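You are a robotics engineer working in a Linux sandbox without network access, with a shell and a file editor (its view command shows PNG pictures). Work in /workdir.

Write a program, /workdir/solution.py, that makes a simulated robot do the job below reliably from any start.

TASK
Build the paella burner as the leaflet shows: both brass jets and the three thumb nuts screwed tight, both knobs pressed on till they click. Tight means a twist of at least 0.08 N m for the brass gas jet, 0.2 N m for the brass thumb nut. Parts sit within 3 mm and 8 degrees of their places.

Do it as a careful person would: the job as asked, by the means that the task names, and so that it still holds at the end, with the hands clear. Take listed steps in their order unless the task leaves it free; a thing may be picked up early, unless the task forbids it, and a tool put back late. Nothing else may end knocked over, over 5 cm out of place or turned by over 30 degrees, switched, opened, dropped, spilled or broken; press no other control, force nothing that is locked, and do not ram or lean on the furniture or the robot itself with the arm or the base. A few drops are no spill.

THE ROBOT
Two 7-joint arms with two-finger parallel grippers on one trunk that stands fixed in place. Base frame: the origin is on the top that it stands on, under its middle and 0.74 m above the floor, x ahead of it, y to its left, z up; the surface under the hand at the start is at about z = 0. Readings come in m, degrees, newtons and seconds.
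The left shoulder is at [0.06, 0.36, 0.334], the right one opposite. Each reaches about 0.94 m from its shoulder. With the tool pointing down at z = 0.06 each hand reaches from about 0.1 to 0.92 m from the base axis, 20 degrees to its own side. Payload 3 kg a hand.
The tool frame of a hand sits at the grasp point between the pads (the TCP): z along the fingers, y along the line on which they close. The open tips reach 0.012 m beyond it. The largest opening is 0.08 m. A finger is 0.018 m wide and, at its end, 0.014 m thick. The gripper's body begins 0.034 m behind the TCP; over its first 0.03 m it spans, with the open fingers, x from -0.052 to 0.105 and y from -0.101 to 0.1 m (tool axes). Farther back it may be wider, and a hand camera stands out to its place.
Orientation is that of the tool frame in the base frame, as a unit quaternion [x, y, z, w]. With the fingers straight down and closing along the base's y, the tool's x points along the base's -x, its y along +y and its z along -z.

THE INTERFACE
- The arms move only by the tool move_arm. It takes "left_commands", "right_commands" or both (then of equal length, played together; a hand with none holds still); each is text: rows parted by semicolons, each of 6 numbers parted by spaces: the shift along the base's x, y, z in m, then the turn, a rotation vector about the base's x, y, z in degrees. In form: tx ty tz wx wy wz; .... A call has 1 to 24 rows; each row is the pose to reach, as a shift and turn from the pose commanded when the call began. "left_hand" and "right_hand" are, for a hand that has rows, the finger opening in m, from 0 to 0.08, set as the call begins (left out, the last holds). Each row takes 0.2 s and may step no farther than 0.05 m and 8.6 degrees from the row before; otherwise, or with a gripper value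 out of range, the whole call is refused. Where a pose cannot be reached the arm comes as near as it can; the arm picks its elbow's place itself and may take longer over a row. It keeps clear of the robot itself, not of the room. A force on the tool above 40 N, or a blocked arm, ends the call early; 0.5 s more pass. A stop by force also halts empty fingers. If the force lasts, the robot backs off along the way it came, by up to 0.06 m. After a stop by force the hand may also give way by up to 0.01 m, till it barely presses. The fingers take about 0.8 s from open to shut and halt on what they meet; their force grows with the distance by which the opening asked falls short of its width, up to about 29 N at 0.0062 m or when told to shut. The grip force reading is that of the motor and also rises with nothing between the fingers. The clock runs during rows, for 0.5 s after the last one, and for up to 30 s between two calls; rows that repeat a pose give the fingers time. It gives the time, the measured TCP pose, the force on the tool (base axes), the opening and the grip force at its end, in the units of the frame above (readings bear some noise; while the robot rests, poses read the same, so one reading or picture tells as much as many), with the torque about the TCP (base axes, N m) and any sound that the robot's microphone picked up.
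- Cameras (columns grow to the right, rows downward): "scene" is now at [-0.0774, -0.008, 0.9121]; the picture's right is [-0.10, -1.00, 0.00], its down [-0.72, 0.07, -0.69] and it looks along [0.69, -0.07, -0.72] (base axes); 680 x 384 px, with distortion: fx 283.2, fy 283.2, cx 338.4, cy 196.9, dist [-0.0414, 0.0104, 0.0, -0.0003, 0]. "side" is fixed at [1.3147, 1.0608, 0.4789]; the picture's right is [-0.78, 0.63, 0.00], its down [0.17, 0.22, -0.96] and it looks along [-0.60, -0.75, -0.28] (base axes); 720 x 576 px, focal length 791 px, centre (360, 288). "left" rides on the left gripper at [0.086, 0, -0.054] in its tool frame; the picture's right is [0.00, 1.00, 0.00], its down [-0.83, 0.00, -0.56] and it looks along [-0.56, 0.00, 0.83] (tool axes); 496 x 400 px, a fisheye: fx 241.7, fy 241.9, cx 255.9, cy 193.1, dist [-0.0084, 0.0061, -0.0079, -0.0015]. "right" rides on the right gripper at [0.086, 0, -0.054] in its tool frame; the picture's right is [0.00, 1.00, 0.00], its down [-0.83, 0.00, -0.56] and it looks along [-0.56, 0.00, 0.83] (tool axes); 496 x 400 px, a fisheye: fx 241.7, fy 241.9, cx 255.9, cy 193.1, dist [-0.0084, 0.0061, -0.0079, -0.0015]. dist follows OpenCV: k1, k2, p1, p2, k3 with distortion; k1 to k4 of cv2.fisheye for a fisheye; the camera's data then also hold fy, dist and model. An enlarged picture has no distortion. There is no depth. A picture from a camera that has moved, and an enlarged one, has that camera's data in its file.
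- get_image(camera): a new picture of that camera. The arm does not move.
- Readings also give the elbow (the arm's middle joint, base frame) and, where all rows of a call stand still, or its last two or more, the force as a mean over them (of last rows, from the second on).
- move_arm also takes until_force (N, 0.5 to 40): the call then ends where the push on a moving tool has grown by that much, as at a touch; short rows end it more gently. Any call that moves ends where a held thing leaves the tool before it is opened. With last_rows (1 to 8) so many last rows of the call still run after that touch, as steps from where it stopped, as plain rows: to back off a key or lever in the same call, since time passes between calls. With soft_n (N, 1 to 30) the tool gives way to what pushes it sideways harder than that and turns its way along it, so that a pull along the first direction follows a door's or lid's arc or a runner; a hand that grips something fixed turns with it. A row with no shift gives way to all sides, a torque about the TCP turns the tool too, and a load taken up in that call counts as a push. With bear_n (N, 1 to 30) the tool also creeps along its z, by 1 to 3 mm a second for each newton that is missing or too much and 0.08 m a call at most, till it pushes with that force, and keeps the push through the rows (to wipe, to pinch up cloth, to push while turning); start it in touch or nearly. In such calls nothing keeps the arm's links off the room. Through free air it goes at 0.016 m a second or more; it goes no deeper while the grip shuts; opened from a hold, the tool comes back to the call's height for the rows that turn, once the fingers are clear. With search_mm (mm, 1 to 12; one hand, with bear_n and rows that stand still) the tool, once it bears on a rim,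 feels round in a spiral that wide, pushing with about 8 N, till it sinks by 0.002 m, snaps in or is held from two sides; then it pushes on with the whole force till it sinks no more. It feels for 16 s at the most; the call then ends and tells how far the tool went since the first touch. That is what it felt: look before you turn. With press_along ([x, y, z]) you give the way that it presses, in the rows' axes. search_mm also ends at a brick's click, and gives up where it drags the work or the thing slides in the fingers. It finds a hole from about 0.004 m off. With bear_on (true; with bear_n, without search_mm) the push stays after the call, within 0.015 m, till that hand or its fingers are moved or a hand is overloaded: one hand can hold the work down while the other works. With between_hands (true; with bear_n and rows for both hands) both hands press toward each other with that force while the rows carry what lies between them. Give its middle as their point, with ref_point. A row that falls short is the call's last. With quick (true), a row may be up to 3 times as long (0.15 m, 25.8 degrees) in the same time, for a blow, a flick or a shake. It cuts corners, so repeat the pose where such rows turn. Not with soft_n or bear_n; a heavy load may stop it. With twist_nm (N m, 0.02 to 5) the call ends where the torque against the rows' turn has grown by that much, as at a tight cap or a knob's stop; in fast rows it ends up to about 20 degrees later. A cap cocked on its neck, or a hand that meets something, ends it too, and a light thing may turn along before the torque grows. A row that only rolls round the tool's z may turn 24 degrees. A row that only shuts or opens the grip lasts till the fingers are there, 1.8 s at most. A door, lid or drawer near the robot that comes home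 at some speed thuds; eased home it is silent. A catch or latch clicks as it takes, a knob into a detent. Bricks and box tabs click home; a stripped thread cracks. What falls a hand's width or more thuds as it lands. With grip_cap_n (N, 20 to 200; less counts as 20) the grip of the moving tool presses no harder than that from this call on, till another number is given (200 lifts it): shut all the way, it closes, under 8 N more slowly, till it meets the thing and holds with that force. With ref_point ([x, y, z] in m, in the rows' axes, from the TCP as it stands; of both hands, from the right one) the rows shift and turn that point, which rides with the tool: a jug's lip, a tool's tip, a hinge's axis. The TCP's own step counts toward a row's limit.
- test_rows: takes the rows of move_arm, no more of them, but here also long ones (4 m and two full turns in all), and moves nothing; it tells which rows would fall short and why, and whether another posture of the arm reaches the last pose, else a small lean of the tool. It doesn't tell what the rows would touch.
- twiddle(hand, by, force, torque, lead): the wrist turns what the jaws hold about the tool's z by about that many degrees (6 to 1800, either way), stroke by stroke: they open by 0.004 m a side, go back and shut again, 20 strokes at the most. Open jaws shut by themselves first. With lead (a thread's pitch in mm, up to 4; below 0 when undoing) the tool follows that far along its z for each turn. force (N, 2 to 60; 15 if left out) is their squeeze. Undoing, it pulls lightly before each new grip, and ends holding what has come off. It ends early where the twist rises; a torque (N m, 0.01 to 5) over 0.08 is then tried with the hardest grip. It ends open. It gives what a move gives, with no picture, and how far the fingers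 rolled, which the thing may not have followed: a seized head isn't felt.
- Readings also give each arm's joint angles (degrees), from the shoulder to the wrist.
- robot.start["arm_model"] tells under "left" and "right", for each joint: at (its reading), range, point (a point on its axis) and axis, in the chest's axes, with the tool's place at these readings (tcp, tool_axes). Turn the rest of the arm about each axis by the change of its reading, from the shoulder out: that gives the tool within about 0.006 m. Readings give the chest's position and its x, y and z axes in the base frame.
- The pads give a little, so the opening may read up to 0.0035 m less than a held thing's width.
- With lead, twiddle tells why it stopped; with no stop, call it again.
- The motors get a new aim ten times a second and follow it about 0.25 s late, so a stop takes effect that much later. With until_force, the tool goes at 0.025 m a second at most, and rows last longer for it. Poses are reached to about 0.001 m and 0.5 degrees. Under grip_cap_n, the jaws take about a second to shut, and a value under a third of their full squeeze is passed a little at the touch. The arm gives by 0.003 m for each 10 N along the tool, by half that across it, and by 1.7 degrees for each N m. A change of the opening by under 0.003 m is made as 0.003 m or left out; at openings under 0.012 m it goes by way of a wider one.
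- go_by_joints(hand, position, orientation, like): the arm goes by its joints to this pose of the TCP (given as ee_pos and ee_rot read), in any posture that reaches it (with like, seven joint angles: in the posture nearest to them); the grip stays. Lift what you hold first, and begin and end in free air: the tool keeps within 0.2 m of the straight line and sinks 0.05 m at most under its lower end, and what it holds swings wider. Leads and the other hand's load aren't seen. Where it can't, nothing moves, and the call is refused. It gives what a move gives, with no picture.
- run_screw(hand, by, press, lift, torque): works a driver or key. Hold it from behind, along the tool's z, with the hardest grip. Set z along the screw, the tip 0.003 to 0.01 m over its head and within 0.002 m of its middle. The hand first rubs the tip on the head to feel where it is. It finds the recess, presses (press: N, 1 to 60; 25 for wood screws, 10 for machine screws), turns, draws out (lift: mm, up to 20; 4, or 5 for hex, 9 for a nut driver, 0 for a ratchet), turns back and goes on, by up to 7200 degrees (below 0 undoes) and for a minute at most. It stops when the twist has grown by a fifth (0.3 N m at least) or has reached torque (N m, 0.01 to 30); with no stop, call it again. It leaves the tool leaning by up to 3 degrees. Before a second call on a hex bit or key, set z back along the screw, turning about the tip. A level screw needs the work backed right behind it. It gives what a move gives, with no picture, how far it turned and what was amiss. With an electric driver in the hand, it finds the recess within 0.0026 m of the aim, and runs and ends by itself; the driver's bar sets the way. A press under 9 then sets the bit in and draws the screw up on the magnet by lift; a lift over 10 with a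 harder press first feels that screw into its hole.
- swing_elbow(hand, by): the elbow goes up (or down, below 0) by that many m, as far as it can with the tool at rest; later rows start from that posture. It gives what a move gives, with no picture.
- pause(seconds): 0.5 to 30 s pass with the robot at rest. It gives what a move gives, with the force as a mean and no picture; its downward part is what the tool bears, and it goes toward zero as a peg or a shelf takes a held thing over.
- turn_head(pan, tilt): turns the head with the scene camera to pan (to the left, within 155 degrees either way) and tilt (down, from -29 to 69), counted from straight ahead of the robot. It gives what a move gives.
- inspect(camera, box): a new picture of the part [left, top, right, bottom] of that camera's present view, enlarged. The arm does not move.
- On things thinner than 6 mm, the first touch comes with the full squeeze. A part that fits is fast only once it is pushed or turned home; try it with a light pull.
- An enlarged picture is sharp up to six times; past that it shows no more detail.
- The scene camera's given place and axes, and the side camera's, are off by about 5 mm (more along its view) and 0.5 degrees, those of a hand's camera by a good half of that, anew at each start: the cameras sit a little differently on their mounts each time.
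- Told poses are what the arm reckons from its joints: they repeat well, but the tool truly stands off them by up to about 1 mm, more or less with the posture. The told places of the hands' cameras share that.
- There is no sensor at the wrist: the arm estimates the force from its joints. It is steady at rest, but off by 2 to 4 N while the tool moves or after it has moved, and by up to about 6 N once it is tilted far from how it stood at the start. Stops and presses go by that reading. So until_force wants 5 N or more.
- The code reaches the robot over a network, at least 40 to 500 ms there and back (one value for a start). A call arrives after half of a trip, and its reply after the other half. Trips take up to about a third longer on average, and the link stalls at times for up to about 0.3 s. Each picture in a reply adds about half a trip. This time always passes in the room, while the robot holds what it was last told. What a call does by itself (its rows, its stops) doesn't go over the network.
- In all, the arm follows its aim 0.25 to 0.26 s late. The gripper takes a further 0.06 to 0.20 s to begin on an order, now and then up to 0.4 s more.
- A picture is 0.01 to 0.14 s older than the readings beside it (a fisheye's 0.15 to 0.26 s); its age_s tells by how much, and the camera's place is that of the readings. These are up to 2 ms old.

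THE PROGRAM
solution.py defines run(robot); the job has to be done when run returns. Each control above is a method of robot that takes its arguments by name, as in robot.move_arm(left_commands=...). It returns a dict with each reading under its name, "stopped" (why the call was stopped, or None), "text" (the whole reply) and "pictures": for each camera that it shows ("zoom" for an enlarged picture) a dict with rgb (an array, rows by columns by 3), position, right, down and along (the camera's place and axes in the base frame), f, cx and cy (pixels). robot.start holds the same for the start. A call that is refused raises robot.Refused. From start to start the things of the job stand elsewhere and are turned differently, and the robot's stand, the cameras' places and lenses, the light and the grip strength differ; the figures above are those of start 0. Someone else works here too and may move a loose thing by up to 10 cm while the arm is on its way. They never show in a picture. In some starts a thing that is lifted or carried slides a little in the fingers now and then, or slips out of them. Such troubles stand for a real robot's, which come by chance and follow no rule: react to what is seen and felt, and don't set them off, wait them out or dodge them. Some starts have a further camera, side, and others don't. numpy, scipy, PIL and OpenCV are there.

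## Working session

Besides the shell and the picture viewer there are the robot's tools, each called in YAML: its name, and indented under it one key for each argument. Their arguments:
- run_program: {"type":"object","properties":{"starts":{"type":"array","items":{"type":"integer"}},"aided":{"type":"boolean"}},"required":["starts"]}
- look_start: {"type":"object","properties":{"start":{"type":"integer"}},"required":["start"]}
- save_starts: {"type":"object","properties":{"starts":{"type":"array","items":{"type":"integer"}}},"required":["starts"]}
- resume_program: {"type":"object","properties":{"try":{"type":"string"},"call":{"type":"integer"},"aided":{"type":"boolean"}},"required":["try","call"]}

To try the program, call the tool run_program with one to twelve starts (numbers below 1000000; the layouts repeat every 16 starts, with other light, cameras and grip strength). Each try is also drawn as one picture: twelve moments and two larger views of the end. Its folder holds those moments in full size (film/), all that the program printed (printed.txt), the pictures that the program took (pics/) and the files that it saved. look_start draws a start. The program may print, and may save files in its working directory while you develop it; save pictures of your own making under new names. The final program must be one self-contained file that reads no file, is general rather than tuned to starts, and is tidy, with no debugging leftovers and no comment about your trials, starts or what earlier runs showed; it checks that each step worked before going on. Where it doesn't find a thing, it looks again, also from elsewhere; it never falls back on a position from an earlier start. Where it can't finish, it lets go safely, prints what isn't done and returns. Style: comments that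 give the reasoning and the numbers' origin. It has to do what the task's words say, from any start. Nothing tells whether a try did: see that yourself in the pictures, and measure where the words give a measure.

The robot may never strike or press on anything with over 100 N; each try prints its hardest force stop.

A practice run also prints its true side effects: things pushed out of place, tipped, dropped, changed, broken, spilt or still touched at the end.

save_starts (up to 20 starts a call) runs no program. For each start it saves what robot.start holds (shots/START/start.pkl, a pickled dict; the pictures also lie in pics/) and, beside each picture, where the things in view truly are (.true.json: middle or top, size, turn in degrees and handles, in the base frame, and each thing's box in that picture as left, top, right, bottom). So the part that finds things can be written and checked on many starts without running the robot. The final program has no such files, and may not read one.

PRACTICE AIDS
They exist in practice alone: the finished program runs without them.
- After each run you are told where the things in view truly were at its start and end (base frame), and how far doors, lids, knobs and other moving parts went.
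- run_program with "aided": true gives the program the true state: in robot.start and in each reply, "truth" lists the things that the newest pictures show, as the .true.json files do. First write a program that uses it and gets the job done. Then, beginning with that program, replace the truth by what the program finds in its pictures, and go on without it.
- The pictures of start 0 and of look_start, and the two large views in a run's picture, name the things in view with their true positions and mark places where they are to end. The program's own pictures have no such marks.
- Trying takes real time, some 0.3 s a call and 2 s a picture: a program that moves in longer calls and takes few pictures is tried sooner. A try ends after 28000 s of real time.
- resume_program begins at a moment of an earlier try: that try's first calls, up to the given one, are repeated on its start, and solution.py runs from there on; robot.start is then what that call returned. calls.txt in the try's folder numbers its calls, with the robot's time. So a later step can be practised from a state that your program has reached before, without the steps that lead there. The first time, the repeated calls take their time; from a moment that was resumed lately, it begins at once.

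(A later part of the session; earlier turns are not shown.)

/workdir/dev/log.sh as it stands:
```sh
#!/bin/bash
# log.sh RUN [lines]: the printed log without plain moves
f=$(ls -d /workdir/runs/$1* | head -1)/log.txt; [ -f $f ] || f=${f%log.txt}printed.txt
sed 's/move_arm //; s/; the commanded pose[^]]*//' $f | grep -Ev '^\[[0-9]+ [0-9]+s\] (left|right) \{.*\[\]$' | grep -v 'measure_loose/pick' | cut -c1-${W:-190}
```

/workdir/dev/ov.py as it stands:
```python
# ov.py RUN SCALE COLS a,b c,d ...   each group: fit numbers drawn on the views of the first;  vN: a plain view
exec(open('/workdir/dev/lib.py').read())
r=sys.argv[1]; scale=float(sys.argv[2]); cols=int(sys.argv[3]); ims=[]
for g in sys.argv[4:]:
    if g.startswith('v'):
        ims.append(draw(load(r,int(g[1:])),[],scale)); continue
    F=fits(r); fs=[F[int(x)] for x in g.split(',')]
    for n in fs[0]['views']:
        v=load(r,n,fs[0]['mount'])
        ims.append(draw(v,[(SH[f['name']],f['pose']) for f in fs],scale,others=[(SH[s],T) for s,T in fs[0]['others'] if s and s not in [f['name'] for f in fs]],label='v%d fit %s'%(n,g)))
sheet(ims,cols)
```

run_program:
  starts: [2,3,4,5,6,7]
  aided: true

```text
start 2: the program ran to its end; ended at 1303 s after 613 calls; force stops 0; side effects: none; picture: runs/031_start2/film.png
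truly, at the start (base frame, m): paella burner base middle [0.561, 0.027, 0.045], turned 90.0 degrees; air collar middle [0.657, -0.26, 0.022], turned 90.0 degrees; small burner ring middle [0.506, -0.286, 0.019], turned -30.0 degrees; air collar middle [0.657, -0.195, 0.022], turned 90.0 degrees; large burner ring middle [0.506, -0.284, 0.019], turned 30.0 degrees; iron pan rest middle [0.597, 0.276, 0.022], turned 90.0 degrees; wind guard middle [0.539, 0.297, 0.039], turned 90.0 degrees; iron pan rest middle [0.597, 0.398, 0.022], turned 90.0 degrees; wind guard middle [0.484, 0.297, 0.039], turned 90.0 degrees; iron pan rest middle [0.657, 0.276, 0.022], turned 90.0 degrees; wind guard middle [0.429, 0.297, 0.039], turned 90.0 degrees; brass gas jet middle [0.657, -0.375, 0.014], turned 90.0 degrees; red gas knob middle [0.657, 0.365, 0.015], turned 90.0 degrees; brass gas jet middle [0.657, -0.32, 0.014], turned 90.0 degrees; red gas knob middle [0.657, 0.427, 0.015], turned 90.0 degrees; brass thumb nut middle [0.543, 0.427, 0.012], turned 90.0 degrees
truly, at the end (base frame, m): paella burner base middle [0.56, 0.026, 0.045], turned 90.0 degrees; air collar middle [0.568, 0.007, 0.028], turned 180.0 degrees; small burner ring middle [0.537, 0.025, 0.05], turned -30.0 degrees; air collar middle [0.609, 0.071, 0.028], turned -180.0 degrees; large burner ring middle [0.536, 0.028, 0.05], turned 30.0 degrees; iron pan rest middle [0.44, 0.026, 0.083], turned 180.0 degrees; wind guard middle [0.539, 0.297, 0.039], turned 90.0 degrees; iron pan rest middle [0.579, 0.107, 0.083], turned 60.0 degrees; wind guard middle [0.484, 0.297, 0.039], turned 90.0 degrees; iron pan rest middle [0.58, -0.054, 0.083], turned -59.0 degrees; wind guard middle [0.429, 0.297, 0.039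], turned 90.0 degrees; brass gas jet middle [0.61, 0.071, 0.027], turned 166.0 degrees; red gas knob middle [0.657, 0.365, 0.015], turned 90.0 degrees; brass gas jet middle [0.568, 0.007, 0.027], turned 40.0 degrees; red gas knob middle [0.657, 0.427, 0.015], turned 90.0 degrees; brass thumb nut middle [0.543, 0.427, 0.012], turned 90.0 degrees
[33] ! sabotage jet 1
[295] ! sabotage air collar 2
[509] Trying again: the right hand was stopped: stopped in row 4 (right hand): the held thing left the tool; the com
[569] ! sabotage thumb nut 2
[594] Trying again: the left hand fell short by 94 mm.
[596] Trying again: the left hand fell short by 94 mm.
[597] Trying again: the left hand fell short by 94 mm.
[601] Trying again: the left hand fell short by 93 mm.
[602] Trying again: the left hand fell short by 94 mm.
[606] Trying again: the left hand fell short by 94 mm.
[607] Trying again: the left hand fell short by 94 mm.
[611] Trying again: the left hand fell short by 93 mm.
[612] Trying again: the left hand fell short by 95 mm.
[613] The hands are not clear: the left hand fell short by 94 mm.
[613] Not done: 3 x thumb nut, 3 x wind guard, 2 x knob
[613] real time 1554 cpu 108 views 104 t 1303

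start 3: the program ran to its end; ended at 744 s after 362 calls; force stops 0; side effects: pb jet0 on the floor; picture: runs/031_start3/film.png
truly, at the start (base frame, m): paella burner base middle [0.548, -0.074, 0.045], turned 90.0 degrees; air collar middle [0.657, -0.36, 0.022], turned 90.0 degrees; small burner ring middle [0.506, -0.386, 0.019], turned -30.0 degrees; air collar middle [0.657, -0.295, 0.022], turned 90.0 degrees; large burner ring middle [0.506, -0.384, 0.019], turned 30.0 degrees; iron pan rest middle [0.597, 0.176, 0.022], turned 90.0 degrees; wind guard middle [0.539, 0.197, 0.039], turned 90.0 degrees; iron pan rest middle [0.597, 0.298, 0.022], turned 90.0 degrees; wind guard middle [0.484, 0.197, 0.039], turned 90.0 degrees; iron pan rest middle [0.657, 0.176, 0.022], turned 90.0 degrees; wind guard middle [0.429, 0.197, 0.039], turned 90.0 degrees; brass gas jet middle [0.657, -0.475, 0.014], turned 90.0 degrees; red gas knob middle [0.657, 0.265, 0.015], turned 90.0 degrees; brass gas jet middle [0.657, -0.42, 0.014], turned 90.0 degrees; red gas knob middle [0.657, 0.327, 0.015], turned 90.0 degrees; brass thumb nut middle [0.543, 0.327, 0.012], turned 90.0 degrees
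truly, at the end (base frame, m): paella burner base middle [0.548, -0.074, 0.045], turned 90.0 degrees; air collar middle [0.657, -0.36, 0.022], turned 90.0 degrees; small burner ring middle [0.506, -0.387, 0.019], turned -30.0 degrees; air collar middle [0.657, -0.295, 0.022], turned 90.0 degrees; large burner ring middle [0.506, -0.384, 0.019], turned 30.0 degrees; iron pan rest middle [0.597, 0.176, 0.022], turned 90.0 degrees; wind guard middle [0.539, 0.197, 0.039], turned 90.0 degrees; iron pan rest middle [0.597, 0.298, 0.022], turned 90.0 degrees; wind guard middle [0.484, 0.197, 0.039], turned 90.0 degrees; iron pan rest middle [0.657, 0.176, 0.022], turned 90.0 degrees; wind guard middle [0.429, 0.197, 0.039], turned 90.0 degrees; brass gas jet middle [2.346, -1.183, -0.733], turned 35.0 degrees; red gas knob middle [0.657, 0.265, 0.015], turned 90.0 degrees; brass gas jet middle [0.555, -0.094, 0.027], turned 109.0 degrees; red gas knob middle [0.657, 0.327, 0.015], turned 90.0 degrees; brass thumb nut middle [0.543, 0.327, 0.012], turned 90.0 degrees
[32] ! sabotage jet 1
[265] Trying again: no jet was found.
[313] Trying again: no jet was found.
[361] Trying again: no jet was found.
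[362] Not done: 1 x jet, 2 x air collar, 1 x small ring, 1 x large ring, 3 x pan rest, 3 x thumb nut, 3 x wind guard
[362] real time 920 cpu 175 views 102 t 744

start 4: the program ran to its end; ended at 984 s after 453 calls; force stops 0; side effects: none; picture: runs/031_start4/film.png
truly, at the start (base frame, m): paella burner base middle [0.535, -0.07, 0.045], turned 90.0 degrees; air collar middle [0.657, -0.36, 0.022], turned 90.0 degrees; small burner ring middle [0.506, -0.386, 0.019], turned -30.0 degrees; air collar middle [0.657, -0.295, 0.022], turned 90.0 degrees; large burner ring middle [0.506, -0.384, 0.019], turned 30.0 degrees; iron pan rest middle [0.573, 0.182, 0.022], turned 91.0 degrees; wind guard middle [0.514, 0.202, 0.039], turned 91.0 degrees; iron pan rest middle [0.571, 0.304, 0.022], turned 91.0 degrees; wind guard middle [0.459, 0.201, 0.039], turned 91.0 degrees; iron pan rest middle [0.633, 0.182, 0.022], turned 91.0 degrees; wind guard middle [0.404, 0.201, 0.039], turned 91.0 degrees; brass gas jet middle [0.657, -0.475, 0.014], turned 90.0 degrees; red gas knob middle [0.632, 0.271, 0.015], turned 91.0 degrees; brass gas jet middle [0.657, -0.42, 0.014], turned 90.0 degrees; red gas knob middle [0.631, 0.333, 0.015], turned 91.0 degrees; brass thumb nut middle [0.517, 0.332, 0.012], turned 91.0 degrees
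truly, at the end (base frame, m): paella burner base middle [0.535, -0.07, 0.045], turned 90.0 degrees; air collar middle [0.543, -0.09, 0.028], turned -173.0 degrees; small burner ring middle [0.529, -0.397, 0.019], turned -35.0 degrees; air collar middle [0.584, -0.026, 0.028], turned -162.0 degrees; large burner ring middle [0.508, -0.385, 0.019], turned 30.0 degrees; iron pan rest middle [0.573, 0.181, 0.022], turned 91.0 degrees; wind guard middle [0.514, 0.202, 0.039], turned 91.0 degrees; iron pan rest middle [0.571, 0.303, 0.022], turned 91.0 degrees; wind guard middle [0.459, 0.201, 0.039], turned 91.0 degrees; iron pan rest middle [0.633, 0.182, 0.022], turned 91.0 degrees; wind guard middle [0.404, 0.201, 0.039], turned 91.0 degrees; brass gas jet middle [0.584, -0.026, 0.027], turned -172.0 degrees; red gas knob middle [0.632, 0.271, 0.015], turned 91.0 degrees; brass gas jet middle [0.542, -0.09, 0.027], turned 109.0 degrees; red gas knob middle [0.631, 0.333, 0.015], turned 91.0 degrees; brass thumb nut middle [0.517, 0.332, 0.012], turned 91.0 degrees
[32] ! sabotage jet 1
[284] ! sabotage air collar 2
[353] Trying again: the left hand was stopped: stopped in row 1 (left hand): the held thing left the tool; the comma
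[405] Trying again: the right hand was stopped: stopped in row 4 (right hand): the held thing left the tool; the com
[410] Trying again: no hand can get a small ring to its place.
[416] Trying again: no hand can get a small ring to its place.
[422] Trying again: no hand can get a small ring to its place.
[428] Trying again: no hand can get a small ring to its place.
[434] Trying again: no hand can get a small ring to its place.
[440] Trying again: no hand can get a small ring to its place.
[446] Trying again: no hand can get a small ring to its place.
[452] Trying again: no hand can get a small ring to its place.
[453] Not done: 1 x small ring, 1 x large ring, 3 x pan rest, 3 x thumb nut, 3 x wind guard, 2 x knob
[453] real time 1246 cpu 151 views 87 t 984

start 5: the program ran to its end; ended at 2256 s after 1115 calls; force stops 0; side effects: pb knob0 on the floor; picture: runs/031_start5/film.png
truly, at the start (base frame, m): paella burner base middle [0.542, -0.075, 0.045], turned 93.0 degrees; air collar middle [0.657, -0.36, 0.022], turned 90.0 degrees; small burner ring middle [0.506, -0.386, 0.019], turned -30.0 degrees; air collar middle [0.657, -0.295, 0.022], turned 90.0 degrees; large burner ring middle [0.506, -0.384, 0.019], turned 30.0 degrees; iron pan rest middle [0.59, 0.189, 0.022], turned 91.0 degrees; wind guard middle [0.532, 0.209, 0.039], turned 91.0 degrees; iron pan rest middle [0.588, 0.311, 0.022], turned 91.0 degrees; wind guard middle [0.477, 0.208, 0.039], turned 91.0 degrees; iron pan rest middle [0.65, 0.19, 0.022], turned 91.0 degrees; wind guard middle [0.422, 0.207, 0.039], turned 91.0 degrees; brass gas jet middle [0.657, -0.475, 0.014], turned 90.0 degrees; red gas knob middle [0.648, 0.279, 0.015], turned 91.0 degrees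; brass gas jet middle [0.657, -0.42, 0.014], turned 90.0 degrees; red gas knob middle [0.647, 0.341, 0.015], turned 91.0 degrees; brass thumb nut middle [0.533, 0.339, 0.012], turned 91.0 degrees
truly, at the end (base frame, m): paella burner base middle [0.542, -0.075, 0.045], turned 93.0 degrees; air collar middle [0.551, -0.095, 0.028], turned -180.0 degrees; small burner ring middle [0.518, -0.078, 0.05], turned -27.0 degrees; air collar middle [0.59, -0.028, 0.028], turned 33.0 degrees; large burner ring middle [0.518, -0.074, 0.05], turned 33.0 degrees; iron pan rest middle [0.422, -0.081, 0.083], turned -177.0 degrees; wind guard middle [0.636, -0.071, 0.045], turned -87.0 degrees; iron pan rest middle [0.557, 0.006, 0.083], turned 63.0 degrees; wind guard middle [0.46, -0.185, 0.045], turned 153.0 degrees; iron pan rest middle [0.566, -0.155, 0.083], turned -57.0 degrees; wind guard middle [0.45, 0.025, 0.045], turned 33.0 degrees; brass gas jet middle [0.589, -0.029, 0.027], turned -169.0 degrees; red gas knob middle [0.841, -0.497, -0.729], turned 22.0 degrees; brass gas jet middle [0.551, -0.095, 0.027], turned 108.0 degrees; red gas knob middle [0.459, 0.185, 0.015], turned 101.0 degrees; brass thumb nut middle [0.581, -0.179, 0.085], turned 178.0 degrees
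[33] ! sabotage jet 1
[302] ! sabotage air collar 1
[568] ! sabotage thumb nut 2
[915] ! sabotage knob 2
[994] Trying again: the knob is not seen in the hand.
[1004] Trying again: the knob is not seen in the hand.
[1014] Trying again: the knob is not seen in the hand.
[1042] Trying again: the knob is not seen in the hand.
[1052] Trying again: the knob is not seen in the hand.
[1062] Trying again: the knob is not seen in the hand.
[1087] Trying again: the left hand was stopped: stopped in row 13 (left hand): the arm was blocked (forearm on someth
[1096] Trying again: the knob is not seen in the hand.
[1106] Trying again: the knob is not seen in the hand.
[1115] Not done: 2 x knob
[1115] real time 3059 cpu 160 views 197 t 2256

start 6: the program ran to its end; ended at 1323 s after 636 calls; force stops 0; side effects: none; picture: runs/031_start6/film.png
truly, at the start (base frame, m): paella burner base middle [0.54, -0.076, 0.045], turned 92.0 degrees; air collar middle [0.657, -0.36, 0.022], turned 90.0 degrees; small burner ring middle [0.506, -0.386, 0.019], turned -30.0 degrees; air collar middle [0.657, -0.295, 0.022], turned 90.0 degrees; large burner ring middle [0.506, -0.384, 0.019], turned 30.0 degrees; iron pan rest middle [0.606, 0.194, 0.022], turned 94.0 degrees; wind guard middle [0.547, 0.211, 0.039], turned 94.0 degrees; iron pan rest middle [0.598, 0.316, 0.022], turned 94.0 degrees; wind guard middle [0.492, 0.208, 0.039], turned 94.0 degrees; iron pan rest middle [0.666, 0.198, 0.022], turned 94.0 degrees; wind guard middle [0.437, 0.204, 0.039], turned 94.0 degrees; brass gas jet middle [0.657, -0.475, 0.014], turned 90.0 degrees; red gas knob middle [0.66, 0.287, 0.015], turned 94.0 degrees; brass gas jet middle [0.657, -0.42, 0.014],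 turned 90.0 degrees; red gas knob middle [0.656, 0.349, 0.015], turned 94.0 degrees; brass thumb nut middle [0.542, 0.341, 0.012], turned 94.0 degrees
truly, at the end (base frame, m): paella burner base middle [0.54, -0.076, 0.045], turned 92.0 degrees; air collar middle [0.548, -0.096, 0.028], turned -180.0 degrees; small burner ring middle [0.517, -0.078, 0.05], turned -28.0 degrees; air collar middle [0.588, -0.03, 0.028], turned -134.0 degrees; large burner ring middle [0.516, -0.075, 0.05], turned 32.0 degrees; iron pan rest middle [0.421, -0.081, 0.083], turned -178.0 degrees; wind guard middle [0.547, 0.211, 0.039], turned 94.0 degrees; iron pan rest middle [0.557, 0.005, 0.083], turned 62.0 degrees; wind guard middle [0.492, 0.208, 0.039], turned 94.0 degrees; iron pan rest middle [0.562, -0.156, 0.083], turned -58.0 degrees; wind guard middle [0.437, 0.204, 0.039], turned 94.0 degrees; brass gas jet middle [0.588, -0.03, 0.027], turned -178.0 degrees; red gas knob middle [0.66, 0.287, 0.015], turned 94.0 degrees; brass gas jet middle [0.549, -0.096, 0.027], turned 110.0 degrees; red gas knob middle [0.636, 0.195, 0.015], turned 81.0 degrees; brass thumb nut middle [0.542, 0.341, 0.012], turned 94.0 degrees
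[33] ! sabotage jet 1
[287] ! sabotage air collar 1
[535] Trying again: the pan rest is no longer where it was seen.
[547] Trying again: the left hand was stopped: stopped in row 7 (left hand): the force on the tool changed by as muc
[627] ! sabotage thumb nut 2
[636] Trying again: the left hand was stopped: stopped in row 4 (left hand): the held thing left the tool; the comma
[636] Traceback (most recent call last):
  File "solution.py", line 1688, in run
    try: _run(robot)
         ~~~~^^^^^^^
  File "solution.py", line 1563, in run
    job.build()
    ~~~~~~~~~^^
  File "solution.py", line 1539, in build
    self.recover() if troubled else self.advance()
    ~~~~~~~~~~~~^^
  File "solution.py", line 1636, in g
    if before: before(self, *a)
               ~~~~~~^^^^^^^^^^
  File "solution.py", line 1667, in <lambda>
    _wrap('recover', lambda job: checkpoint(job, 'RECOVER'))
                                 ~~~~~~~~~~^^^^^^^^^^^^^^^^
  File "solution.py", line 1632, in checkpoint
    say('== checkpoint', tag); pickle.dump(snapshot(job), open('c%04d.pkl' % DBG['calls'], 'wb')); pickle.dump(FITS, open('fits.pkl', 'wb'))
                                           ~~~~~~~~^^^^^
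  File "solution.py", line 1622, in snapshot
    held=L(job.held), placed=L(job.placed), snags=job.snags, flags=[(a.asked, a.calibrated) for a in job.arms],
         ~^^^^^^^^^^
  File "solution.py", line 1620, in <lambda>
    L = lambda h: h and dict(arm=h.arm.side, part=P(h.part), grasp=[*h.part.kind.grasps, *h.part.kind.holds].index(h.grasp), target=h.target, seat=h.seat, fastened=h.fastened, onward=h.onward and h.part.kind.grasps.index(h.onward))
                                                                   ~~~~~~~~~~~~~~~~~~~~~~~~~~~~~~~~~~~~~~~~~~~~~~~^^^^^^^^^
ValueError: Grasp(pose=array([[ 0.64,  0.77,  0.  ,  0.  ],
       [-0.77,  0.64,  0.  ,  0.  ],
       [ 0.  ,  0.  ,  1.  , 20.5 ],
       [ 0.  ,  0.  ,  0.  ,  1.  ]]), width=24, firm=True) is not in list

[636] real time 1622 cpu 158 views 118 t 1323

start 7: the program ran to its end; ended at 961 s after 444 calls; force stops 0; side effects: none; picture: runs/031_start7/film.png
truly, at the start (base frame, m): paella burner base middle [0.518, 0.035, 0.045], turned 90.0 degrees; air collar middle [0.657, -0.26, 0.022], turned 90.0 degrees; small burner ring middle [0.506, -0.286, 0.019], turned -30.0 degrees; air collar middle [0.657, -0.195, 0.022], turned 90.0 degrees; large burner ring middle [0.506, -0.284, 0.019], turned 30.0 degrees; iron pan rest middle [0.601, 0.3, 0.022], turned 96.0 degrees; wind guard middle [0.541, 0.315, 0.039], turned 96.0 degrees; iron pan rest middle [0.589, 0.421, 0.022], turned 96.0 degrees; wind guard middle [0.486, 0.31, 0.039], turned 96.0 degrees; iron pan rest middle [0.66, 0.306, 0.022], turned 96.0 degrees; wind guard middle [0.431, 0.304, 0.039], turned 96.0 degrees; brass gas jet middle [0.657, -0.375, 0.014], turned 90.0 degrees; red gas knob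 middle [0.652, 0.394, 0.015], turned 96.0 degrees; brass gas jet middle [0.657, -0.32, 0.014], turned 90.0 degrees; red gas knob middle [0.646, 0.456, 0.015], turned 96.0 degrees; brass thumb nut middle [0.532, 0.445, 0.012], turned 96.0 degrees
truly, at the end (base frame, m): paella burner base middle [0.518, 0.035, 0.045], turned 90.0 degrees; air collar middle [0.657, -0.26, 0.022], turned 90.0 degrees; small burner ring middle [0.506, -0.287, 0.019], turned -30.0 degrees; air collar middle [0.657, -0.195, 0.022], turned 90.0 degrees; large burner ring middle [0.506, -0.284, 0.019], turned 30.0 degrees; iron pan rest middle [0.601, 0.3, 0.022], turned 96.0 degrees; wind guard middle [0.455, 0.324, 0.039], turned 90.0 degrees; iron pan rest middle [0.589, 0.421, 0.022], turned 96.0 degrees; wind guard middle [0.486, 0.31, 0.039], turned 96.0 degrees; iron pan rest middle [0.66, 0.306, 0.022], turned 96.0 degrees; wind guard middle [0.431, 0.304, 0.039], turned 96.0 degrees; brass gas jet middle [0.465, 0.404, 0.041], turned 41.0 degrees; red gas knob middle [0.652, 0.394, 0.015], turned 96.0 degrees; brass gas jet middle [0.526, 0.015, 0.027], turned 40.0 degrees; red gas knob middle [0.646, 0.456, 0.015], turned 96.0 degrees; brass thumb nut middle [0.532, 0.445, 0.012], turned 96.0 degrees
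[31] ! sabotage jet 1
[346] Trying again: no jet was found.
[394] Trying again: no jet was found.
[443] Trying again: no jet was found.
[444] Not done: 1 x jet, 2 x air collar, 1 x small ring, 1 x large ring, 3 x pan rest, 3 x thumb nut, 3 x wind guard
[444] real time 1128 cpu 188 views 130 t 961
```

```bash
cd /workdir; W=200 dev/log.sh 031_start3 | grep -v parked | awk '/sabotage/{f=1} f' | head -40; echo ......; W=200 dev/log.sh 031_start7 | grep -v parked | awk '/sabotage/{f=1} f' | grep -v "detect.*\[\]\|^stroke\|^sector" | head -90
```

```text
! sabotage jet 1
[35 94s]   detect wind guard [35] 5s []
[37 101s]   detect wind guard [37] 5s []
[40 109s]   detect wind guard [40] 5s []
[42 118s]   detect wind guard [42] 6s []
[45 130s]   detect wind guard [45] 6s ['(415.48 196.94 3.51) yaw 179.93 lean (0.11 -0.18) q 0.92']
[45 130s] pick jet right seat None merit 1.2 onward (657.30 -475.16 23.90) yaw 0.17 lean (-0.00 -0.01) -> (657.30 -475.16 23.90) yaw 0.17 lean (-0.00 -0.01)
[49 147s]   fit#269 (0 of 1) measure_loose jet [49] (656.63 -475.59 3.91) yaw 0.17 lean (0.06 0.22) q 0.8
[49 147s]   fit#271 (0 of 1) measure_loose jet [16, 49] (656.63 -475.59 3.91) yaw 0.17 lean (0.05 0.23) q 0.79
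[53 153s] picked w 14.3 (-0.39 -0.06 -20.47) yaw 0.06 lean (-0.16 -0.11) q [-15.7, 37.2, 4.6, 112.5, -5.3, 31.0, -7.6] grip 25.0
[59 166s]   fit#273 (0 of 1) measure_held jet [59] (-0.15 -0.17 -20.26) yaw 0.06 lean (-0.26 -0.75) q 0.84
[61 169s]   fit#274 (0 of 1) measure_held jet [59, 61] (0.32 -0.14 -20.02) yaw 0.06 lean (-0.35 -0.03) q 0.82
[72 195s] right {'until_force': 6} (618.10 -433.40 16.10) yaw 134.72 lean (0.09 0.21) w 22.3 F [-0.7, -1.4, 1.2] T [0.08, 0.01, -0.1] ["stopped in row 15 (right hand): the force on the tool changed by
[73 196s] laid (619.06 -435.42 11.35) yaw 134.90 lean (63.76 63.52)
[77 203s] == checkpoint sabotaged
[83 210s]   detect jet [80, 83] 2s []
[85 216s]   detect jet [85] 0s []
[87 218s]   detect jet [87] 0s []
[90 221s]   detect jet [90] 0s []
[92 225s]   detect jet [92] 0s []
[94 231s] left {'left_hand': 0.08} (450.50 125.70 219.20) yaw -31.10 lean (0.17 0.19) w 79.7 F [2.2, 1.4, 2.0] T [-0.16, 0.29, 0.01] ['heard: thud, thud, thud, thud']
[95 231s]   detect jet [95] 0s []
[97 234s]   detect jet [97] 0s []
[100 240s]   detect jet [100] 0s []
[102 243s]   detect jet [102] 0s []
[105 249s]   detect jet [105] 0s []
[107 252s]   detect jet [107] 0s []
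[110 257s]   detect jet [110] 0s []
[110 257s] pick jet right seat 0 merit 8.0  (657.15 -420.22 19.83) yaw -39.83 lean (-0.01 -0.01) -> (555.24 -94.06 33.00) yaw -20.10 lean (-0.00 0.00)
[114 264s]   fit#379 (0 of 5) measure_loose jet [114] (656.14 -419.32 5.13) yaw 0.17 lean (-0.30 0.17) q 0.78
[114 264s]   fit#385 (0 of 1) measure_loose jet [110, 114] (656.47 -419.59 4.65) yaw 0.17 lean (-0.17 0.26) q 0.74
[118 270s] picked w 14.3 (0.04 0.03 -15.60) yaw 40.31 lean (0.12 0.31) q [-12.8, 36.9, 6.8, 114.4, -9.1, 29.3, 40.6] grip 24.8
[118 270s] == checkpoint held
[123 279s]   fit#387 (0 of 1) measure_held jet [122, 123] (0.14 -0.03 -15.59) yaw 40.31 lean (0.34 -0.35) q 0.84
[123 279s]   fit#388 measure_base/line_up/insert/advance base [122, 123] (520.73 -73.93 -0.13) yaw 0.19 lean (-0.02 0.02) q 0.82
[125 283s] right {'until_force': 6} (555.40 -93.40 36.10) yaw -20.04 lean (-0.13 0.60) w 13.9 F [0.4, -1.0, 1.7] T [0.06, 0.11, 0.1] ["stopped in row 8 (right hand): the force on the tool changed by a
gap 3.650520920204208 [-0.05  0.27]
[126 284s] == checkpoint secure
[129 286s]   fit#389 measure_base/secure/advance base [128, 129] (520.35 -74.00 -0.22) yaw 0.19 lean (-0.03 0.06) q 0.82
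[129 286s]   fit#390 (0 of 1) secure jet [128, 129] (554.88 -93.95 20.18) yaw 20.19 lean (-0.33 -0.08) q 0.84
......
! sabotage jet 1
[31 76s] pick jet right seat None merit 1.2 onward (657.75 -375.54 23.77) yaw -0.30 lean (0.00 -0.02) -> (657.75 -375.54 23.77) yaw -0.30 lean (0.00 -0.02)
[35 99s]   fit#143 (0 of 1) measure_loose jet [35] (656.93 -375.03 3.83) yaw -0.30 lean (-0.04 0.13) q 0.81
[35 99s]   fit#145 (0 of 1) measure_loose jet [17, 35] (656.82 -375.03 3.95) yaw -0.30 lean (-0.04 0.09) q 0.79
[39 106s] picked w 14.2 (-0.08 -0.06 -20.25) yaw 0.05 lean (-0.16 0.04) q [8.0, 36.1, -9.0, 115.2, 10.9, 29.5, -8.5] grip 23.2
[45 120s]   fit#147 (0 of 1) measure_held jet [45] (-0.38 0.62 -18.94) yaw 0.05 lean (0.46 0.39) q 0.82
[47 123s]   fit#148 (0 of 1) measure_held jet [45, 47] (-0.03 0.58 -18.78) yaw 0.05 lean (0.31 0.73) q 0.82
[58 150s] right {'until_force': 6} (617.10 -333.20 16.30) yaw 134.46 lean (0.06 -0.15) w 22.1 F [0.8, 0.9, 2.3] T [-0.07, -0.01, 0.14] ["stopped in row 14 (right hand): the force on the tool changed b
[59 151s] laid (619.48 -335.75 11.35) yaw 134.56 lean (64.12 63.15)
[63 159s] == checkpoint sabotaged
[69 174s] left {'left_hand': 0.08} (449.20 34.40 220.00) yaw -40.13 lean (-0.24 0.33) w 79.7 F [0.2, 0.6, 0.7] T [-0.06, 0.09, -0.04] ['heard: thud']
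[95 223s] pick jet right seat 0 merit 5.0  (657.24 -320.08 19.49) yaw 39.70 lean (-0.01 -0.00) -> (525.49 14.45 33.00) yaw -10.44 lean (-0.00 -0.00)
[98 230s]   fit#268 (3 of 5) measure_loose jet [98] (656.79 -320.27 4.57) yaw -0.30 lean (0.28 -0.16) q 0.79
[98 230s]   fit#271 (0 of 1) measure_loose jet [95, 98] (657.03 -320.08 4.23) yaw -0.30 lean (0.22 -0.08) q 0.8
[102 237s] picked w 14.1 (0.06 0.07 -16.44) yaw -39.92 lean (0.25 -0.04) q [-3.2, 36.6, 6.7, 115.2, -8.3, 28.4, -30.2] grip 22.8
[102 237s] == checkpoint held
[107 245s]   fit#273 (0 of 1) measure_held jet [106, 107] (0.15 -0.01 -16.29) yaw -39.92 lean (0.20 -0.53) q 0.84
[107 245s]   fit#274 measure_base/line_up/insert/advance base [106, 107] (490.77 35.74 -0.11) yaw -0.31 lean (-0.03 0.00) q 0.82
[109 250s] right {'until_force': 6} (525.10 15.40 36.60) yaw -10.21 lean (0.18 0.67) w 14.1 F [-0.7, -0.3, 0.4] T [-0.03, -0.02, 0.16] ["stopped in row 7 (right hand): the force on the tool changed by
gap 3.414695925314952 [-0.22 -0.24]
[110 252s] == checkpoint secure
[113 254s]   fit#275 measure_base/secure/advance base [112, 113] (491.03 35.14 -0.03) yaw -0.24 lean (-0.04 -0.00) q 0.82
[113 254s]   fit#276 (0 of 1) secure jet [112, 113] (525.37 15.08 20.47) yaw -50.24 lean (-0.05 -0.30) q 0.86
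check jet gap 3.5 misfit 0.6 q 0.86
[207 372s] == checkpoint secure
[210 373s]   fit#277 measure_base/secure/advance base [209, 210] (490.99 34.66 -0.08) yaw -0.23 lean (-0.04 -0.01) q 0.82
[210 373s]   fit#278 (0 of 1) secure jet [209, 210] (525.37 14.59 17.34) yaw -50.23 lean (-0.03 -0.26) q 0.86
check jet gap 0.4 misfit 0.3 q 0.86
[210 373s] == checkpoint fetch jet
[253 487s]   detect jet [251, 253] 4s ['(547.82 382.18 11.41) yaw 123.80 lean (75.12 50.31) q 0.69 FALLEN']
[255 495s]   fit#516 measure_loose/survey/fetch/advance jet [255] (546.79 382.06 10.88) yaw 122.90 lean (76.57 49.58) q None
[255 495s] pick wind guard left seat None merit 2.0  (527.37 313.05 68.25) yaw -84.57 lean (-0.12 -0.07) -> (442.13 323.86 68.00) yaw -90.23 lean (0.00 0.00)
[258 503s]   fit#519 (2 of 5) measure_loose wind guard [258] (527.48 312.69 3.41) yaw -174.61 lean (-0.16 -0.04) q 0.74
[258 503s]   fit#523 (0 of 1) measure_loose wind guard [255, 258] (527.49 312.80 4.07) yaw -174.48 lean (-0.13 -0.05) q 0.81
[262 510s] picked w 3.6 (-0.09 -0.03 -64.02) yaw -90.07 lean (-0.03 0.27) q [0.1, 15.5, 5.0, 143.1, -2.6, 21.3, -76.9] grip 23.0
[262 510s] == checkpoint held
[266 521s] left {'until_force': 6} (442.30 324.10 68.30) yaw -90.16 lean (-0.24 0.08) w 3.6 F [-1.4, 0.6, 0.5] T [0.08, -0.08, 0.12] ["stopped in row 13 (left hand): the force on the tool changed by a
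[267 522s] == checkpoint fetch jet
[270 528s]   fit#538 measure_loose/survey/fetch/advance thumb nut [270] (475.03 438.93 2.83) yaw -0.44 lean (-0.01 -0.03) q 0.56
[270 528s]   fit#540 measure_loose/survey/fetch/advance jet [270] (549.13 383.56 11.42) yaw 124.44 lean (74.56 51.14) q 0.05
[298 585s]   fit#664 measure_loose/survey/find_parts/fetch thumb nut [298] (532.62 444.89 3.27) yaw -0.44 lean (-0.01 -0.01) q 0.59
Trying again: no jet was found.
[346 706s] == checkpoint RECOVER
[349 714s]   fit#843 find_base/recover/build base [349] (491.04 33.46 0.86) yaw -0.31 lean (-0.10 0.12) q 0.76
[349 714s] == checkpoint fetch jet
Trying again: no jet was found.
[394 830s] == checkpoint RECOVER
[397 838s]   fit#1030 find_base/recover/build base [397] (490.85 33.52 0.80) yaw -0.32 lean (-0.10 0.13) q 0.77
[397 838s] == checkpoint fetch jet
Trying again: no jet was found.
Not done: 1 x jet, 2 x air collar, 1 x small ring, 1 x large ring, 3 x pan rest, 3 x thumb nut, 3 x wind guard, 2 x knob
real time 1128 cpu 188 views 130 t 961
```

```bash
cd /workdir; ls runs/031_start3/v00[5-9]*; python3 dev/ov.py 031_start3 0.8 4 v59 v61 v76 v80 v83 v85 v87 v90; cp dev/m.png dev/m1.png; ls runs/031_start7/v00[5-7]*; sed -n 60,80p runs/031_start3/calls.txt | cut -c1-250
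```

```text
runs/031_start3/v0059.pkl
runs/031_start3/v0061.pkl
runs/031_start3/v0076.pkl
runs/031_start3/v0080.pkl
runs/031_start3/v0083.pkl
runs/031_start3/v0085.pkl
runs/031_start3/v0087.pkl
runs/031_start3/v0090.pkl
runs/031_start3/v0092.pkl
runs/031_start3/v0095.pkl
runs/031_start3/v0097.pkl
runs/031_start7/v0062.pkl
runs/031_start7/v0065.pkl
runs/031_start7/v0067.pkl
runs/031_start7/v0070.pkl
runs/031_start7/v0072.pkl
runs/031_start7/v0075.pkl
runs/031_start7/v0077.pkl
60 168.6 s move_arm
61 168.7 s inspect
62 170.1 s move_arm
63 172.7 s move_arm
64 173.7 s move_arm
65 175.2 s move_arm
66 176.8 s move_arm
67 182.0 s move_arm
68 183.0 s move_arm
69 186.2 s move_arm
70 191.2 s move_arm
71 191.9 s move_arm
72 195.4 s move_arm
73 196.2 s move_arm
74 197.8 s move_arm
75 201.9 s move_arm
76 202.0 s inspect
77 203.2 s move_arm
78 204.1 s swing_elbow
79 205.9 s move_arm
80 205.9 s inspect
```

View /workdir/dev/m1.png

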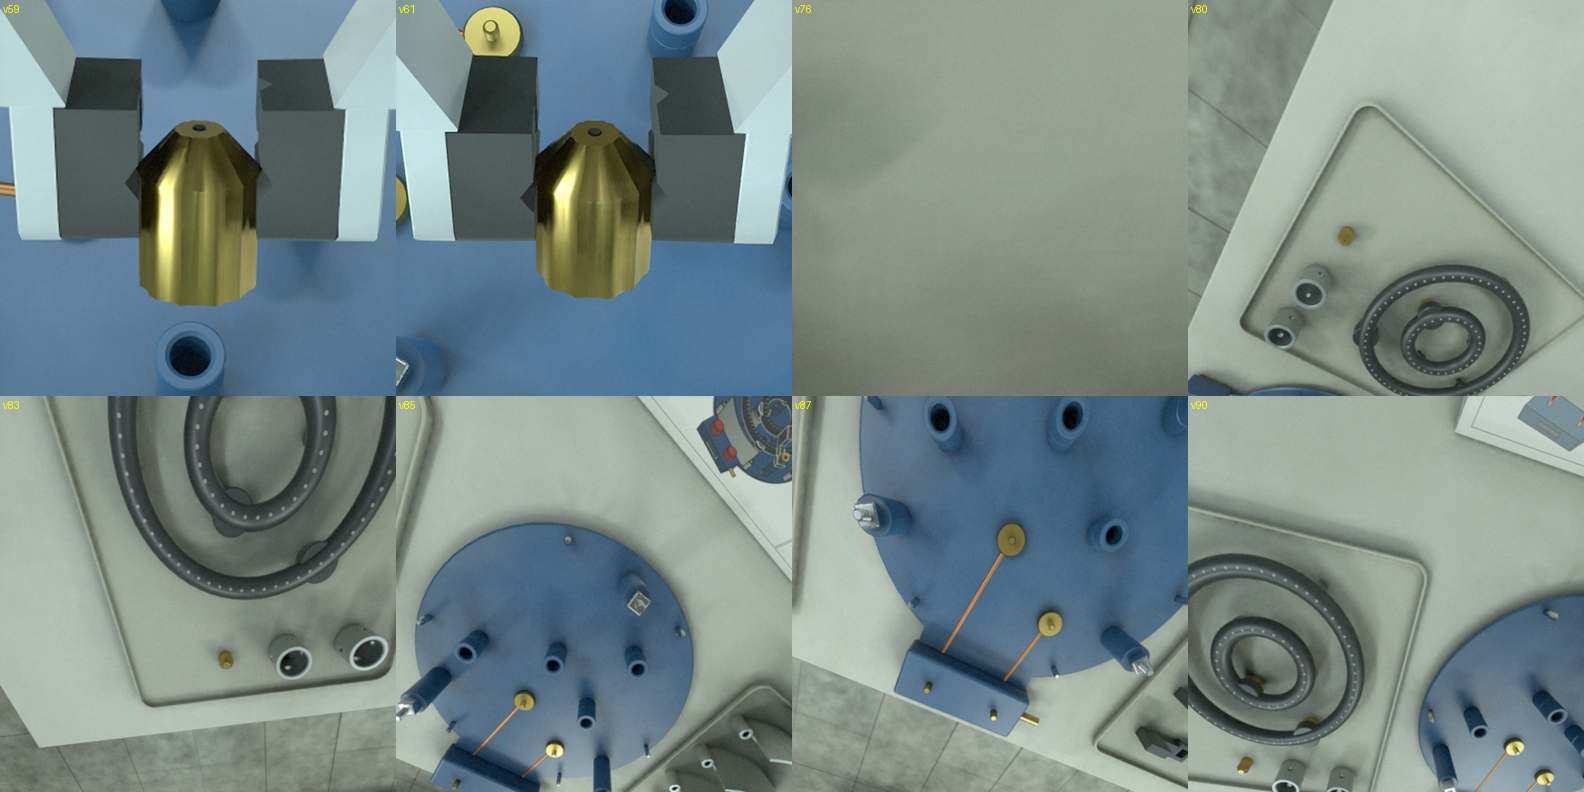

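```bash
cd /workdir; for r in 2 4; do W=170 dev/log.sh 031_start$r | grep -v parked | awk '/sabotage jet/{f=1} /fetch air collar/{f=0} f' | grep -v "detect.*\[\]\|^stroke\|^sector\|measure_base\|secure" | head -32; echo; done
```

```text
! sabotage jet 1
[33 84s] pick jet right seat None merit 1.2 onward (657.25 -374.51 23.83) yaw 0.35 lean (0.00 -0.01) -> (657.25 -374.51 23.83) yaw 0.35 lean (0.00 -0.01)
[37 108s]   fit#138 (1 of 5) measure_loose jet [37] (656.72 -375.08 4.32) yaw 0.35 lean (-0.06 0.01) q 0.79
[37 108s]   fit#143 (0 of 1) measure_loose jet [18, 37] (657.01 -375.08 3.96) yaw 0.35 lean (-0.07 0.13) q 0.78
[41 116s] picked w 13.9 (-0.02 -0.08 -20.40) yaw 0.23 lean (-0.23 -0.20) q [-1.1, 35.9, -0.3, 115.0, 0.5, 29.6, -1.9] grip 37.2
[47 130s]   fit#145 (0 of 1) measure_held jet [47] (-0.36 1.08 -19.30) yaw 0.25 lean (0.26 0.46) q 0.85
[49 133s]   fit#146 (0 of 1) measure_held jet [47, 49] (-0.24 1.05 -19.23) yaw 0.25 lean (0.09 0.72) q 0.87
[59 164s] left {'until_force': 6} (596.90 -192.20 19.40) yaw -134.61 lean (-0.06 -0.15) w 13.9 F [-0.8, 1.6, 0.1] T [-0.03, 0.04, 0.12] ["stopped in row 13 (left hand): t
[60 165s] laid (598.98 -188.98 11.35) yaw -134.89 lean (-63.76 63.52)
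[64 173s] == checkpoint sabotaged
[70 187s]   detect jet [67, 70] 4s ['(596.67 -186.66 10.44) yaw -131.82 lean (-64.47 57.81) q 0.78 FALLEN']
[72 195s] pick jet right seat 0 merit 5.0  (656.79 -319.98 20.63) yaw 40.35 lean (-0.01 0.02) -> (567.38 6.65 33.00) yaw -9.89 lean (-0.00 0.00)
[75 202s]   fit#208 (1 of 5) measure_loose jet [75] (656.76 -320.17 4.76) yaw 0.35 lean (0.27 -0.11) q 0.8
[75 202s]   fit#213 (0 of 1) measure_loose jet [72, 75] (656.97 -320.00 4.44) yaw 0.35 lean (0.21 -0.01) q 0.8
[79 210s] picked w 13.9 (0.15 0.03 -15.78) yaw -40.14 lean (0.09 -0.25) q [-6.8, 36.9, 10.1, 114.8, -12.6, 29.4, -28.3] grip 37.1
[79 210s] == checkpoint held
[84 220s]   fit#231 (16 of 20) measure_held jet [83, 84] (0.22 0.17 -15.73) yaw -40.18 lean (0.21 -2.24) q 0.8
[86 226s] right {'until_force': 6} (568.70 7.00 36.70) yaw -9.41 lean (0.27 1.93) w 13.9 F [0.1, -1.3, 2.1] T [0.04, 0.0, 0.14] ["stopped in row 7 (right hand): the force
gap 3.785229744858313 [-0.39  0.11]
check jet gap 3.3 misfit 0.4 q 0.87
check jet gap 0.4 misfit 0.3 q 0.87
[187 365s] == checkpoint fetch jet
[194 381s] pick jet left seat None merit 1.1 onward (593.31 -189.11 18.68) yaw -132.38 lean (1.75 -1.47) -> (593.31 -189.11 18.68) yaw -132.38 lean (1.75 -1.47)
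[197 390s]   fit#252 (2 of 5) measure_loose jet [197] (594.77 -187.57 10.03) yaw -132.87 lean (-68.09 63.44) q 0.79
[197 390s]   fit#256 (0 of 1) measure_loose jet [194, 197] (595.42 -186.86 10.96) yaw -132.83 lean (-66.80 62.15) q 0.78
[201 398s] picked w 13.4 (-2.66 -0.01 -7.72) yaw 0.06 lean (-0.14 -90.02) q [38.6, 63.9, 11.2, 63.1, -11.6, 54.0, -82.4] grip 36.9
[201 398s] == checkpoint held
[207 414s]   fit#258 (0 of 20) measure_held jet [207] (-2.83 -0.96 -6.87) yaw 1.53 lean (-0.12 -89.47) q 0.79
[209 417s]   fit#283 (5 of 6) measure_held jet [207, 209] (-3.47 -0.94 -7.22) yaw 1.71 lean (-0.14 -89.19) q 0.83
[214 427s] == checkpoint held
[220 441s]   fit#284 (0 of 1) measure_held jet [219, 220] (0.33 0.10 -19.88) yaw 0.13 lean (0.26 -0.36) q 0.82
[222 446s] right {'until_force': 6} (609.90 70.40 40.70) yaw 110.11 lean (-0.42 -0.40) w 13.9 F [-0.8, -1.0, 1.3] T [-0.05, 0.03, 0.12] ["stopped in row 7 (right hand): t

! sabotage jet 1
[32 82s] pick jet right seat None merit 1.2 onward (656.15 -475.52 23.74) yaw -0.45 lean (-0.00 -0.01) -> (656.15 -475.52 23.74) yaw -0.45 lean (-0.00 -0.01)
[36 106s]   fit#144 (1 of 2) measure_loose jet [36] (655.79 -474.74 4.26) yaw -0.45 lean (0.08 -0.03) q 0.81
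[36 106s]   fit#146 (0 of 1) measure_loose jet [16, 36] (655.88 -474.75 4.14) yaw -0.45 lean (0.09 0.03) q 0.81
[40 113s] picked w 14.2 (0.15 0.03 -20.30) yaw 0.00 lean (0.09 -0.04) q [-8.7, 36.7, -2.1, 113.3, 2.5, 30.2, -12.1] grip 44.4
[46 128s]   fit#149 (1 of 2) measure_held jet [46] (0.14 -0.47 -20.71) yaw -0.19 lean (-0.45 -0.81) q 0.8
[48 131s]   fit#166 (16 of 20) measure_held jet [46, 48] (0.81 -0.41 -20.62) yaw -0.24 lean (-0.30 -2.44) q 0.77
[58 164s] left {'until_force': 6} (597.20 299.60 18.70) yaw 180.00 lean (0.23 -0.11) w 13.6 F [-1.4, -0.6, 1.4] T [-0.02, -0.38, -0.02] ["stopped in row 12 (left hand): t
[59 166s] laid (599.22 299.17 11.35) yaw -179.92 lean (-0.13 90.00)
[63 174s] == checkpoint sabotaged
[67 179s]   detect jet [65, 67] 4s ['(599.84 302.37 10.17) yaw -179.64 lean (-0.55 87.60) q 0.88 FALLEN']
[70 190s] pick jet right seat 0 merit 7.1  (656.65 -419.56 19.74) yaw -40.45 lean (-0.00 0.01) -> (542.86 -89.96 33.00) yaw -19.92 lean (-0.00 0.00)
[73 197s]   fit#239 (1 of 5) measure_loose jet [73] (655.48 -418.95 5.17) yaw -0.46 lean (-0.35 0.09) q 0.74
[73 197s]   fit#244 (0 of 1) measure_loose jet [70, 73] (655.99 -419.40 4.36) yaw -0.46 lean (-0.19 0.27) q 0.74
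[77 205s] picked w 13.8 (-0.27 0.01 -16.23) yaw 40.04 lean (0.05 -0.03) q [-6.7, 36.6, 0.9, 114.6, -1.4, 29.2, 35.7] grip 43.5
[77 205s] == checkpoint held
[82 214s]   fit#246 (0 of 1) measure_held jet [81, 82] (-0.25 0.10 -15.77) yaw 40.04 lean (0.35 -0.42) q 0.83
[84 219s] right {'until_force': 6} (542.60 -89.90 36.10) yaw -20.62 lean (-0.35 0.65) w 13.8 F [0.2, 0.8, 0.8] T [-0.02, 0.02, 0.02] ["stopped in row 7 (right hand): the 
gap 3.56585384415947 [-0.02 -0.04]
check jet gap 3.4 misfit 0.4 q 0.88
check jet gap 0.4 misfit 0.3 q 0.87
[177 351s] == checkpoint fetch jet
[183 366s] pick jet left seat None merit 0.6 onward (596.69 302.57 17.91) yaw -179.81 lean (0.01 -1.14) -> (596.69 302.57 17.91) yaw -179.81 lean (0.01 -1.14)
[186 377s]   fit#270 (0 of 1) measure_loose jet [186] (598.88 302.41 10.30) yaw -179.39 lean (-0.94 91.39) q 0.83
[186 377s]   fit#272 (0 of 1) measure_loose jet [183, 186] (599.50 302.41 10.96) yaw -179.37 lean (-0.96 90.56) q 0.81
[190 384s] picked w 13.4 (-2.75 -0.02 -7.76) yaw 0.19 lean (0.09 -90.02) q [1.2, 30.5, 4.2, 127.3, -5.2, 22.6, -169.7] grip 43.9
[190 384s] == checkpoint held
[196 402s]   fit#279 (5 of 20) measure_held jet [196] (-2.88 -0.03 -7.65) yaw 0.35 lean (0.14 -89.04) q 0.79
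[198 405s]   fit#299 (5 of 20) measure_held jet [196, 198] (-2.80 0.06 -7.33) yaw 0.34 lean (0.22 -89.55) q 0.78
[203 415s] == checkpoint held
[209 430s]   fit#314 (0 of 1) measure_held jet [208, 209] (0.07 0.17 -19.84) yaw 0.01 lean (1.01 -0.16) q 0.89
[211 435s] right {'until_force': 6} (583.60 -25.90 39.70) yaw 109.70 lean (0.27 -0.61) w 13.9 F [0.5, -0.5, 0.8] T [0.06, 0.09, -0.02] ["stopped in row 8 (right hand): th
```

```bash
cd /workdir; W=230 dev/log.sh 031_start2 | awk '/sabotage thumb/{f=1} f' | grep -v "detect.*\[\]\|^stroke\|^sector\|measure_base\|secure" | head -32
```

```text
! sabotage thumb nut 2
[569 1168s] pick thumb nut left seat None merit 3.2 onward (428.27 426.38 24.63) yaw -49.89 lean (0.01 -0.06) -> (428.27 426.38 24.63) yaw -49.89 lean (0.01 -0.06)
[571 1175s] parked right [25.7, 2.3, -37.8, 106.1, 1.8, 72.1, -57.9]
[575 1183s]   fit#703 (0 of 1) measure_loose thumb nut [575] (428.07 426.41 3.37) yaw 0.11 lean (-0.06 0.25) q 0.81
[575 1183s]   fit#705 (0 of 1) measure_loose thumb nut [328, 575] (427.94 426.59 3.59) yaw 0.11 lean (0.05 0.28) q 0.83
[579 1191s] picked w 22.3 (-0.12 0.12 -20.05) yaw 50.01 lean (0.33 -0.10) q [35.9, 20.3, -34.7, 154.4, 51.3, 14.7, -97.4] grip 37.1
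[584 1204s]   fit#715 (8 of 9) measure_held thumb nut [584] (1.48 0.14 -17.61) yaw 50.06 lean (-1.10 -2.13) q 0.81
[586 1207s]   fit#717 (1 of 20) measure_held thumb nut [584, 586] (1.64 1.31 -20.00) yaw 50.10 lean (-1.54 -0.55) q 0.78
[592 1224s] parked right [24.2, 2.4, -36.1, 106.0, 1.2, 72.2, -57.2]
Trying again: the left hand fell short by 94 mm.
[594 1231s] == checkpoint RECOVER
[595 1232s] right {'right_hand': 0.031} (620.20 -472.80 400.00) yaw 45.03 lean (-0.19 0.17) w 31.0 F [0.5, -1.7, 0.8] T [0.05, 0.1, 0.15] ['heard: thud']
Trying again: the left hand fell short by 94 mm.
[596 1234s] == checkpoint RECOVER
Trying again: the left hand fell short by 94 mm.
[597 1239s] == checkpoint RECOVER
[597 1239s] parked left [94.7, -50.0, -79.7, 95.3, -73.4, 98.5, 26.9]
[599 1243s]   fit#736 find_base/recover/build base [599] (533.34 26.45 0.37) yaw 0.39 lean (-0.09 0.06) q 0.81
[599 1243s] == checkpoint held
[600 1247s] parked right [16.5, 2.3, -28.5, 105.9, 1.3, 72.3, -57.2]
Trying again: the left hand fell short by 93 mm.
[601 1252s] == checkpoint RECOVER
Trying again: the left hand fell short by 94 mm.
[602 1258s] == checkpoint RECOVER
[602 1258s] parked left [95.9, -54.0, -77.3, 95.0, -76.8, 101.9, 27.7]
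[604 1262s]   fit#737 find_base/recover/build base [604] (533.16 26.57 0.28) yaw 0.46 lean (0.08 0.01) q 0.79
[604 1262s] == checkpoint held
[605 1266s] parked right [10.8, 2.0, -22.7, 106.1, 1.0, 72.1, -57.1]
Trying again: the left hand fell short by 94 mm.
[606 1272s] == checkpoint RECOVER
Trying again: the left hand fell short by 94 mm.
[607 1278s] == checkpoint RECOVER
```

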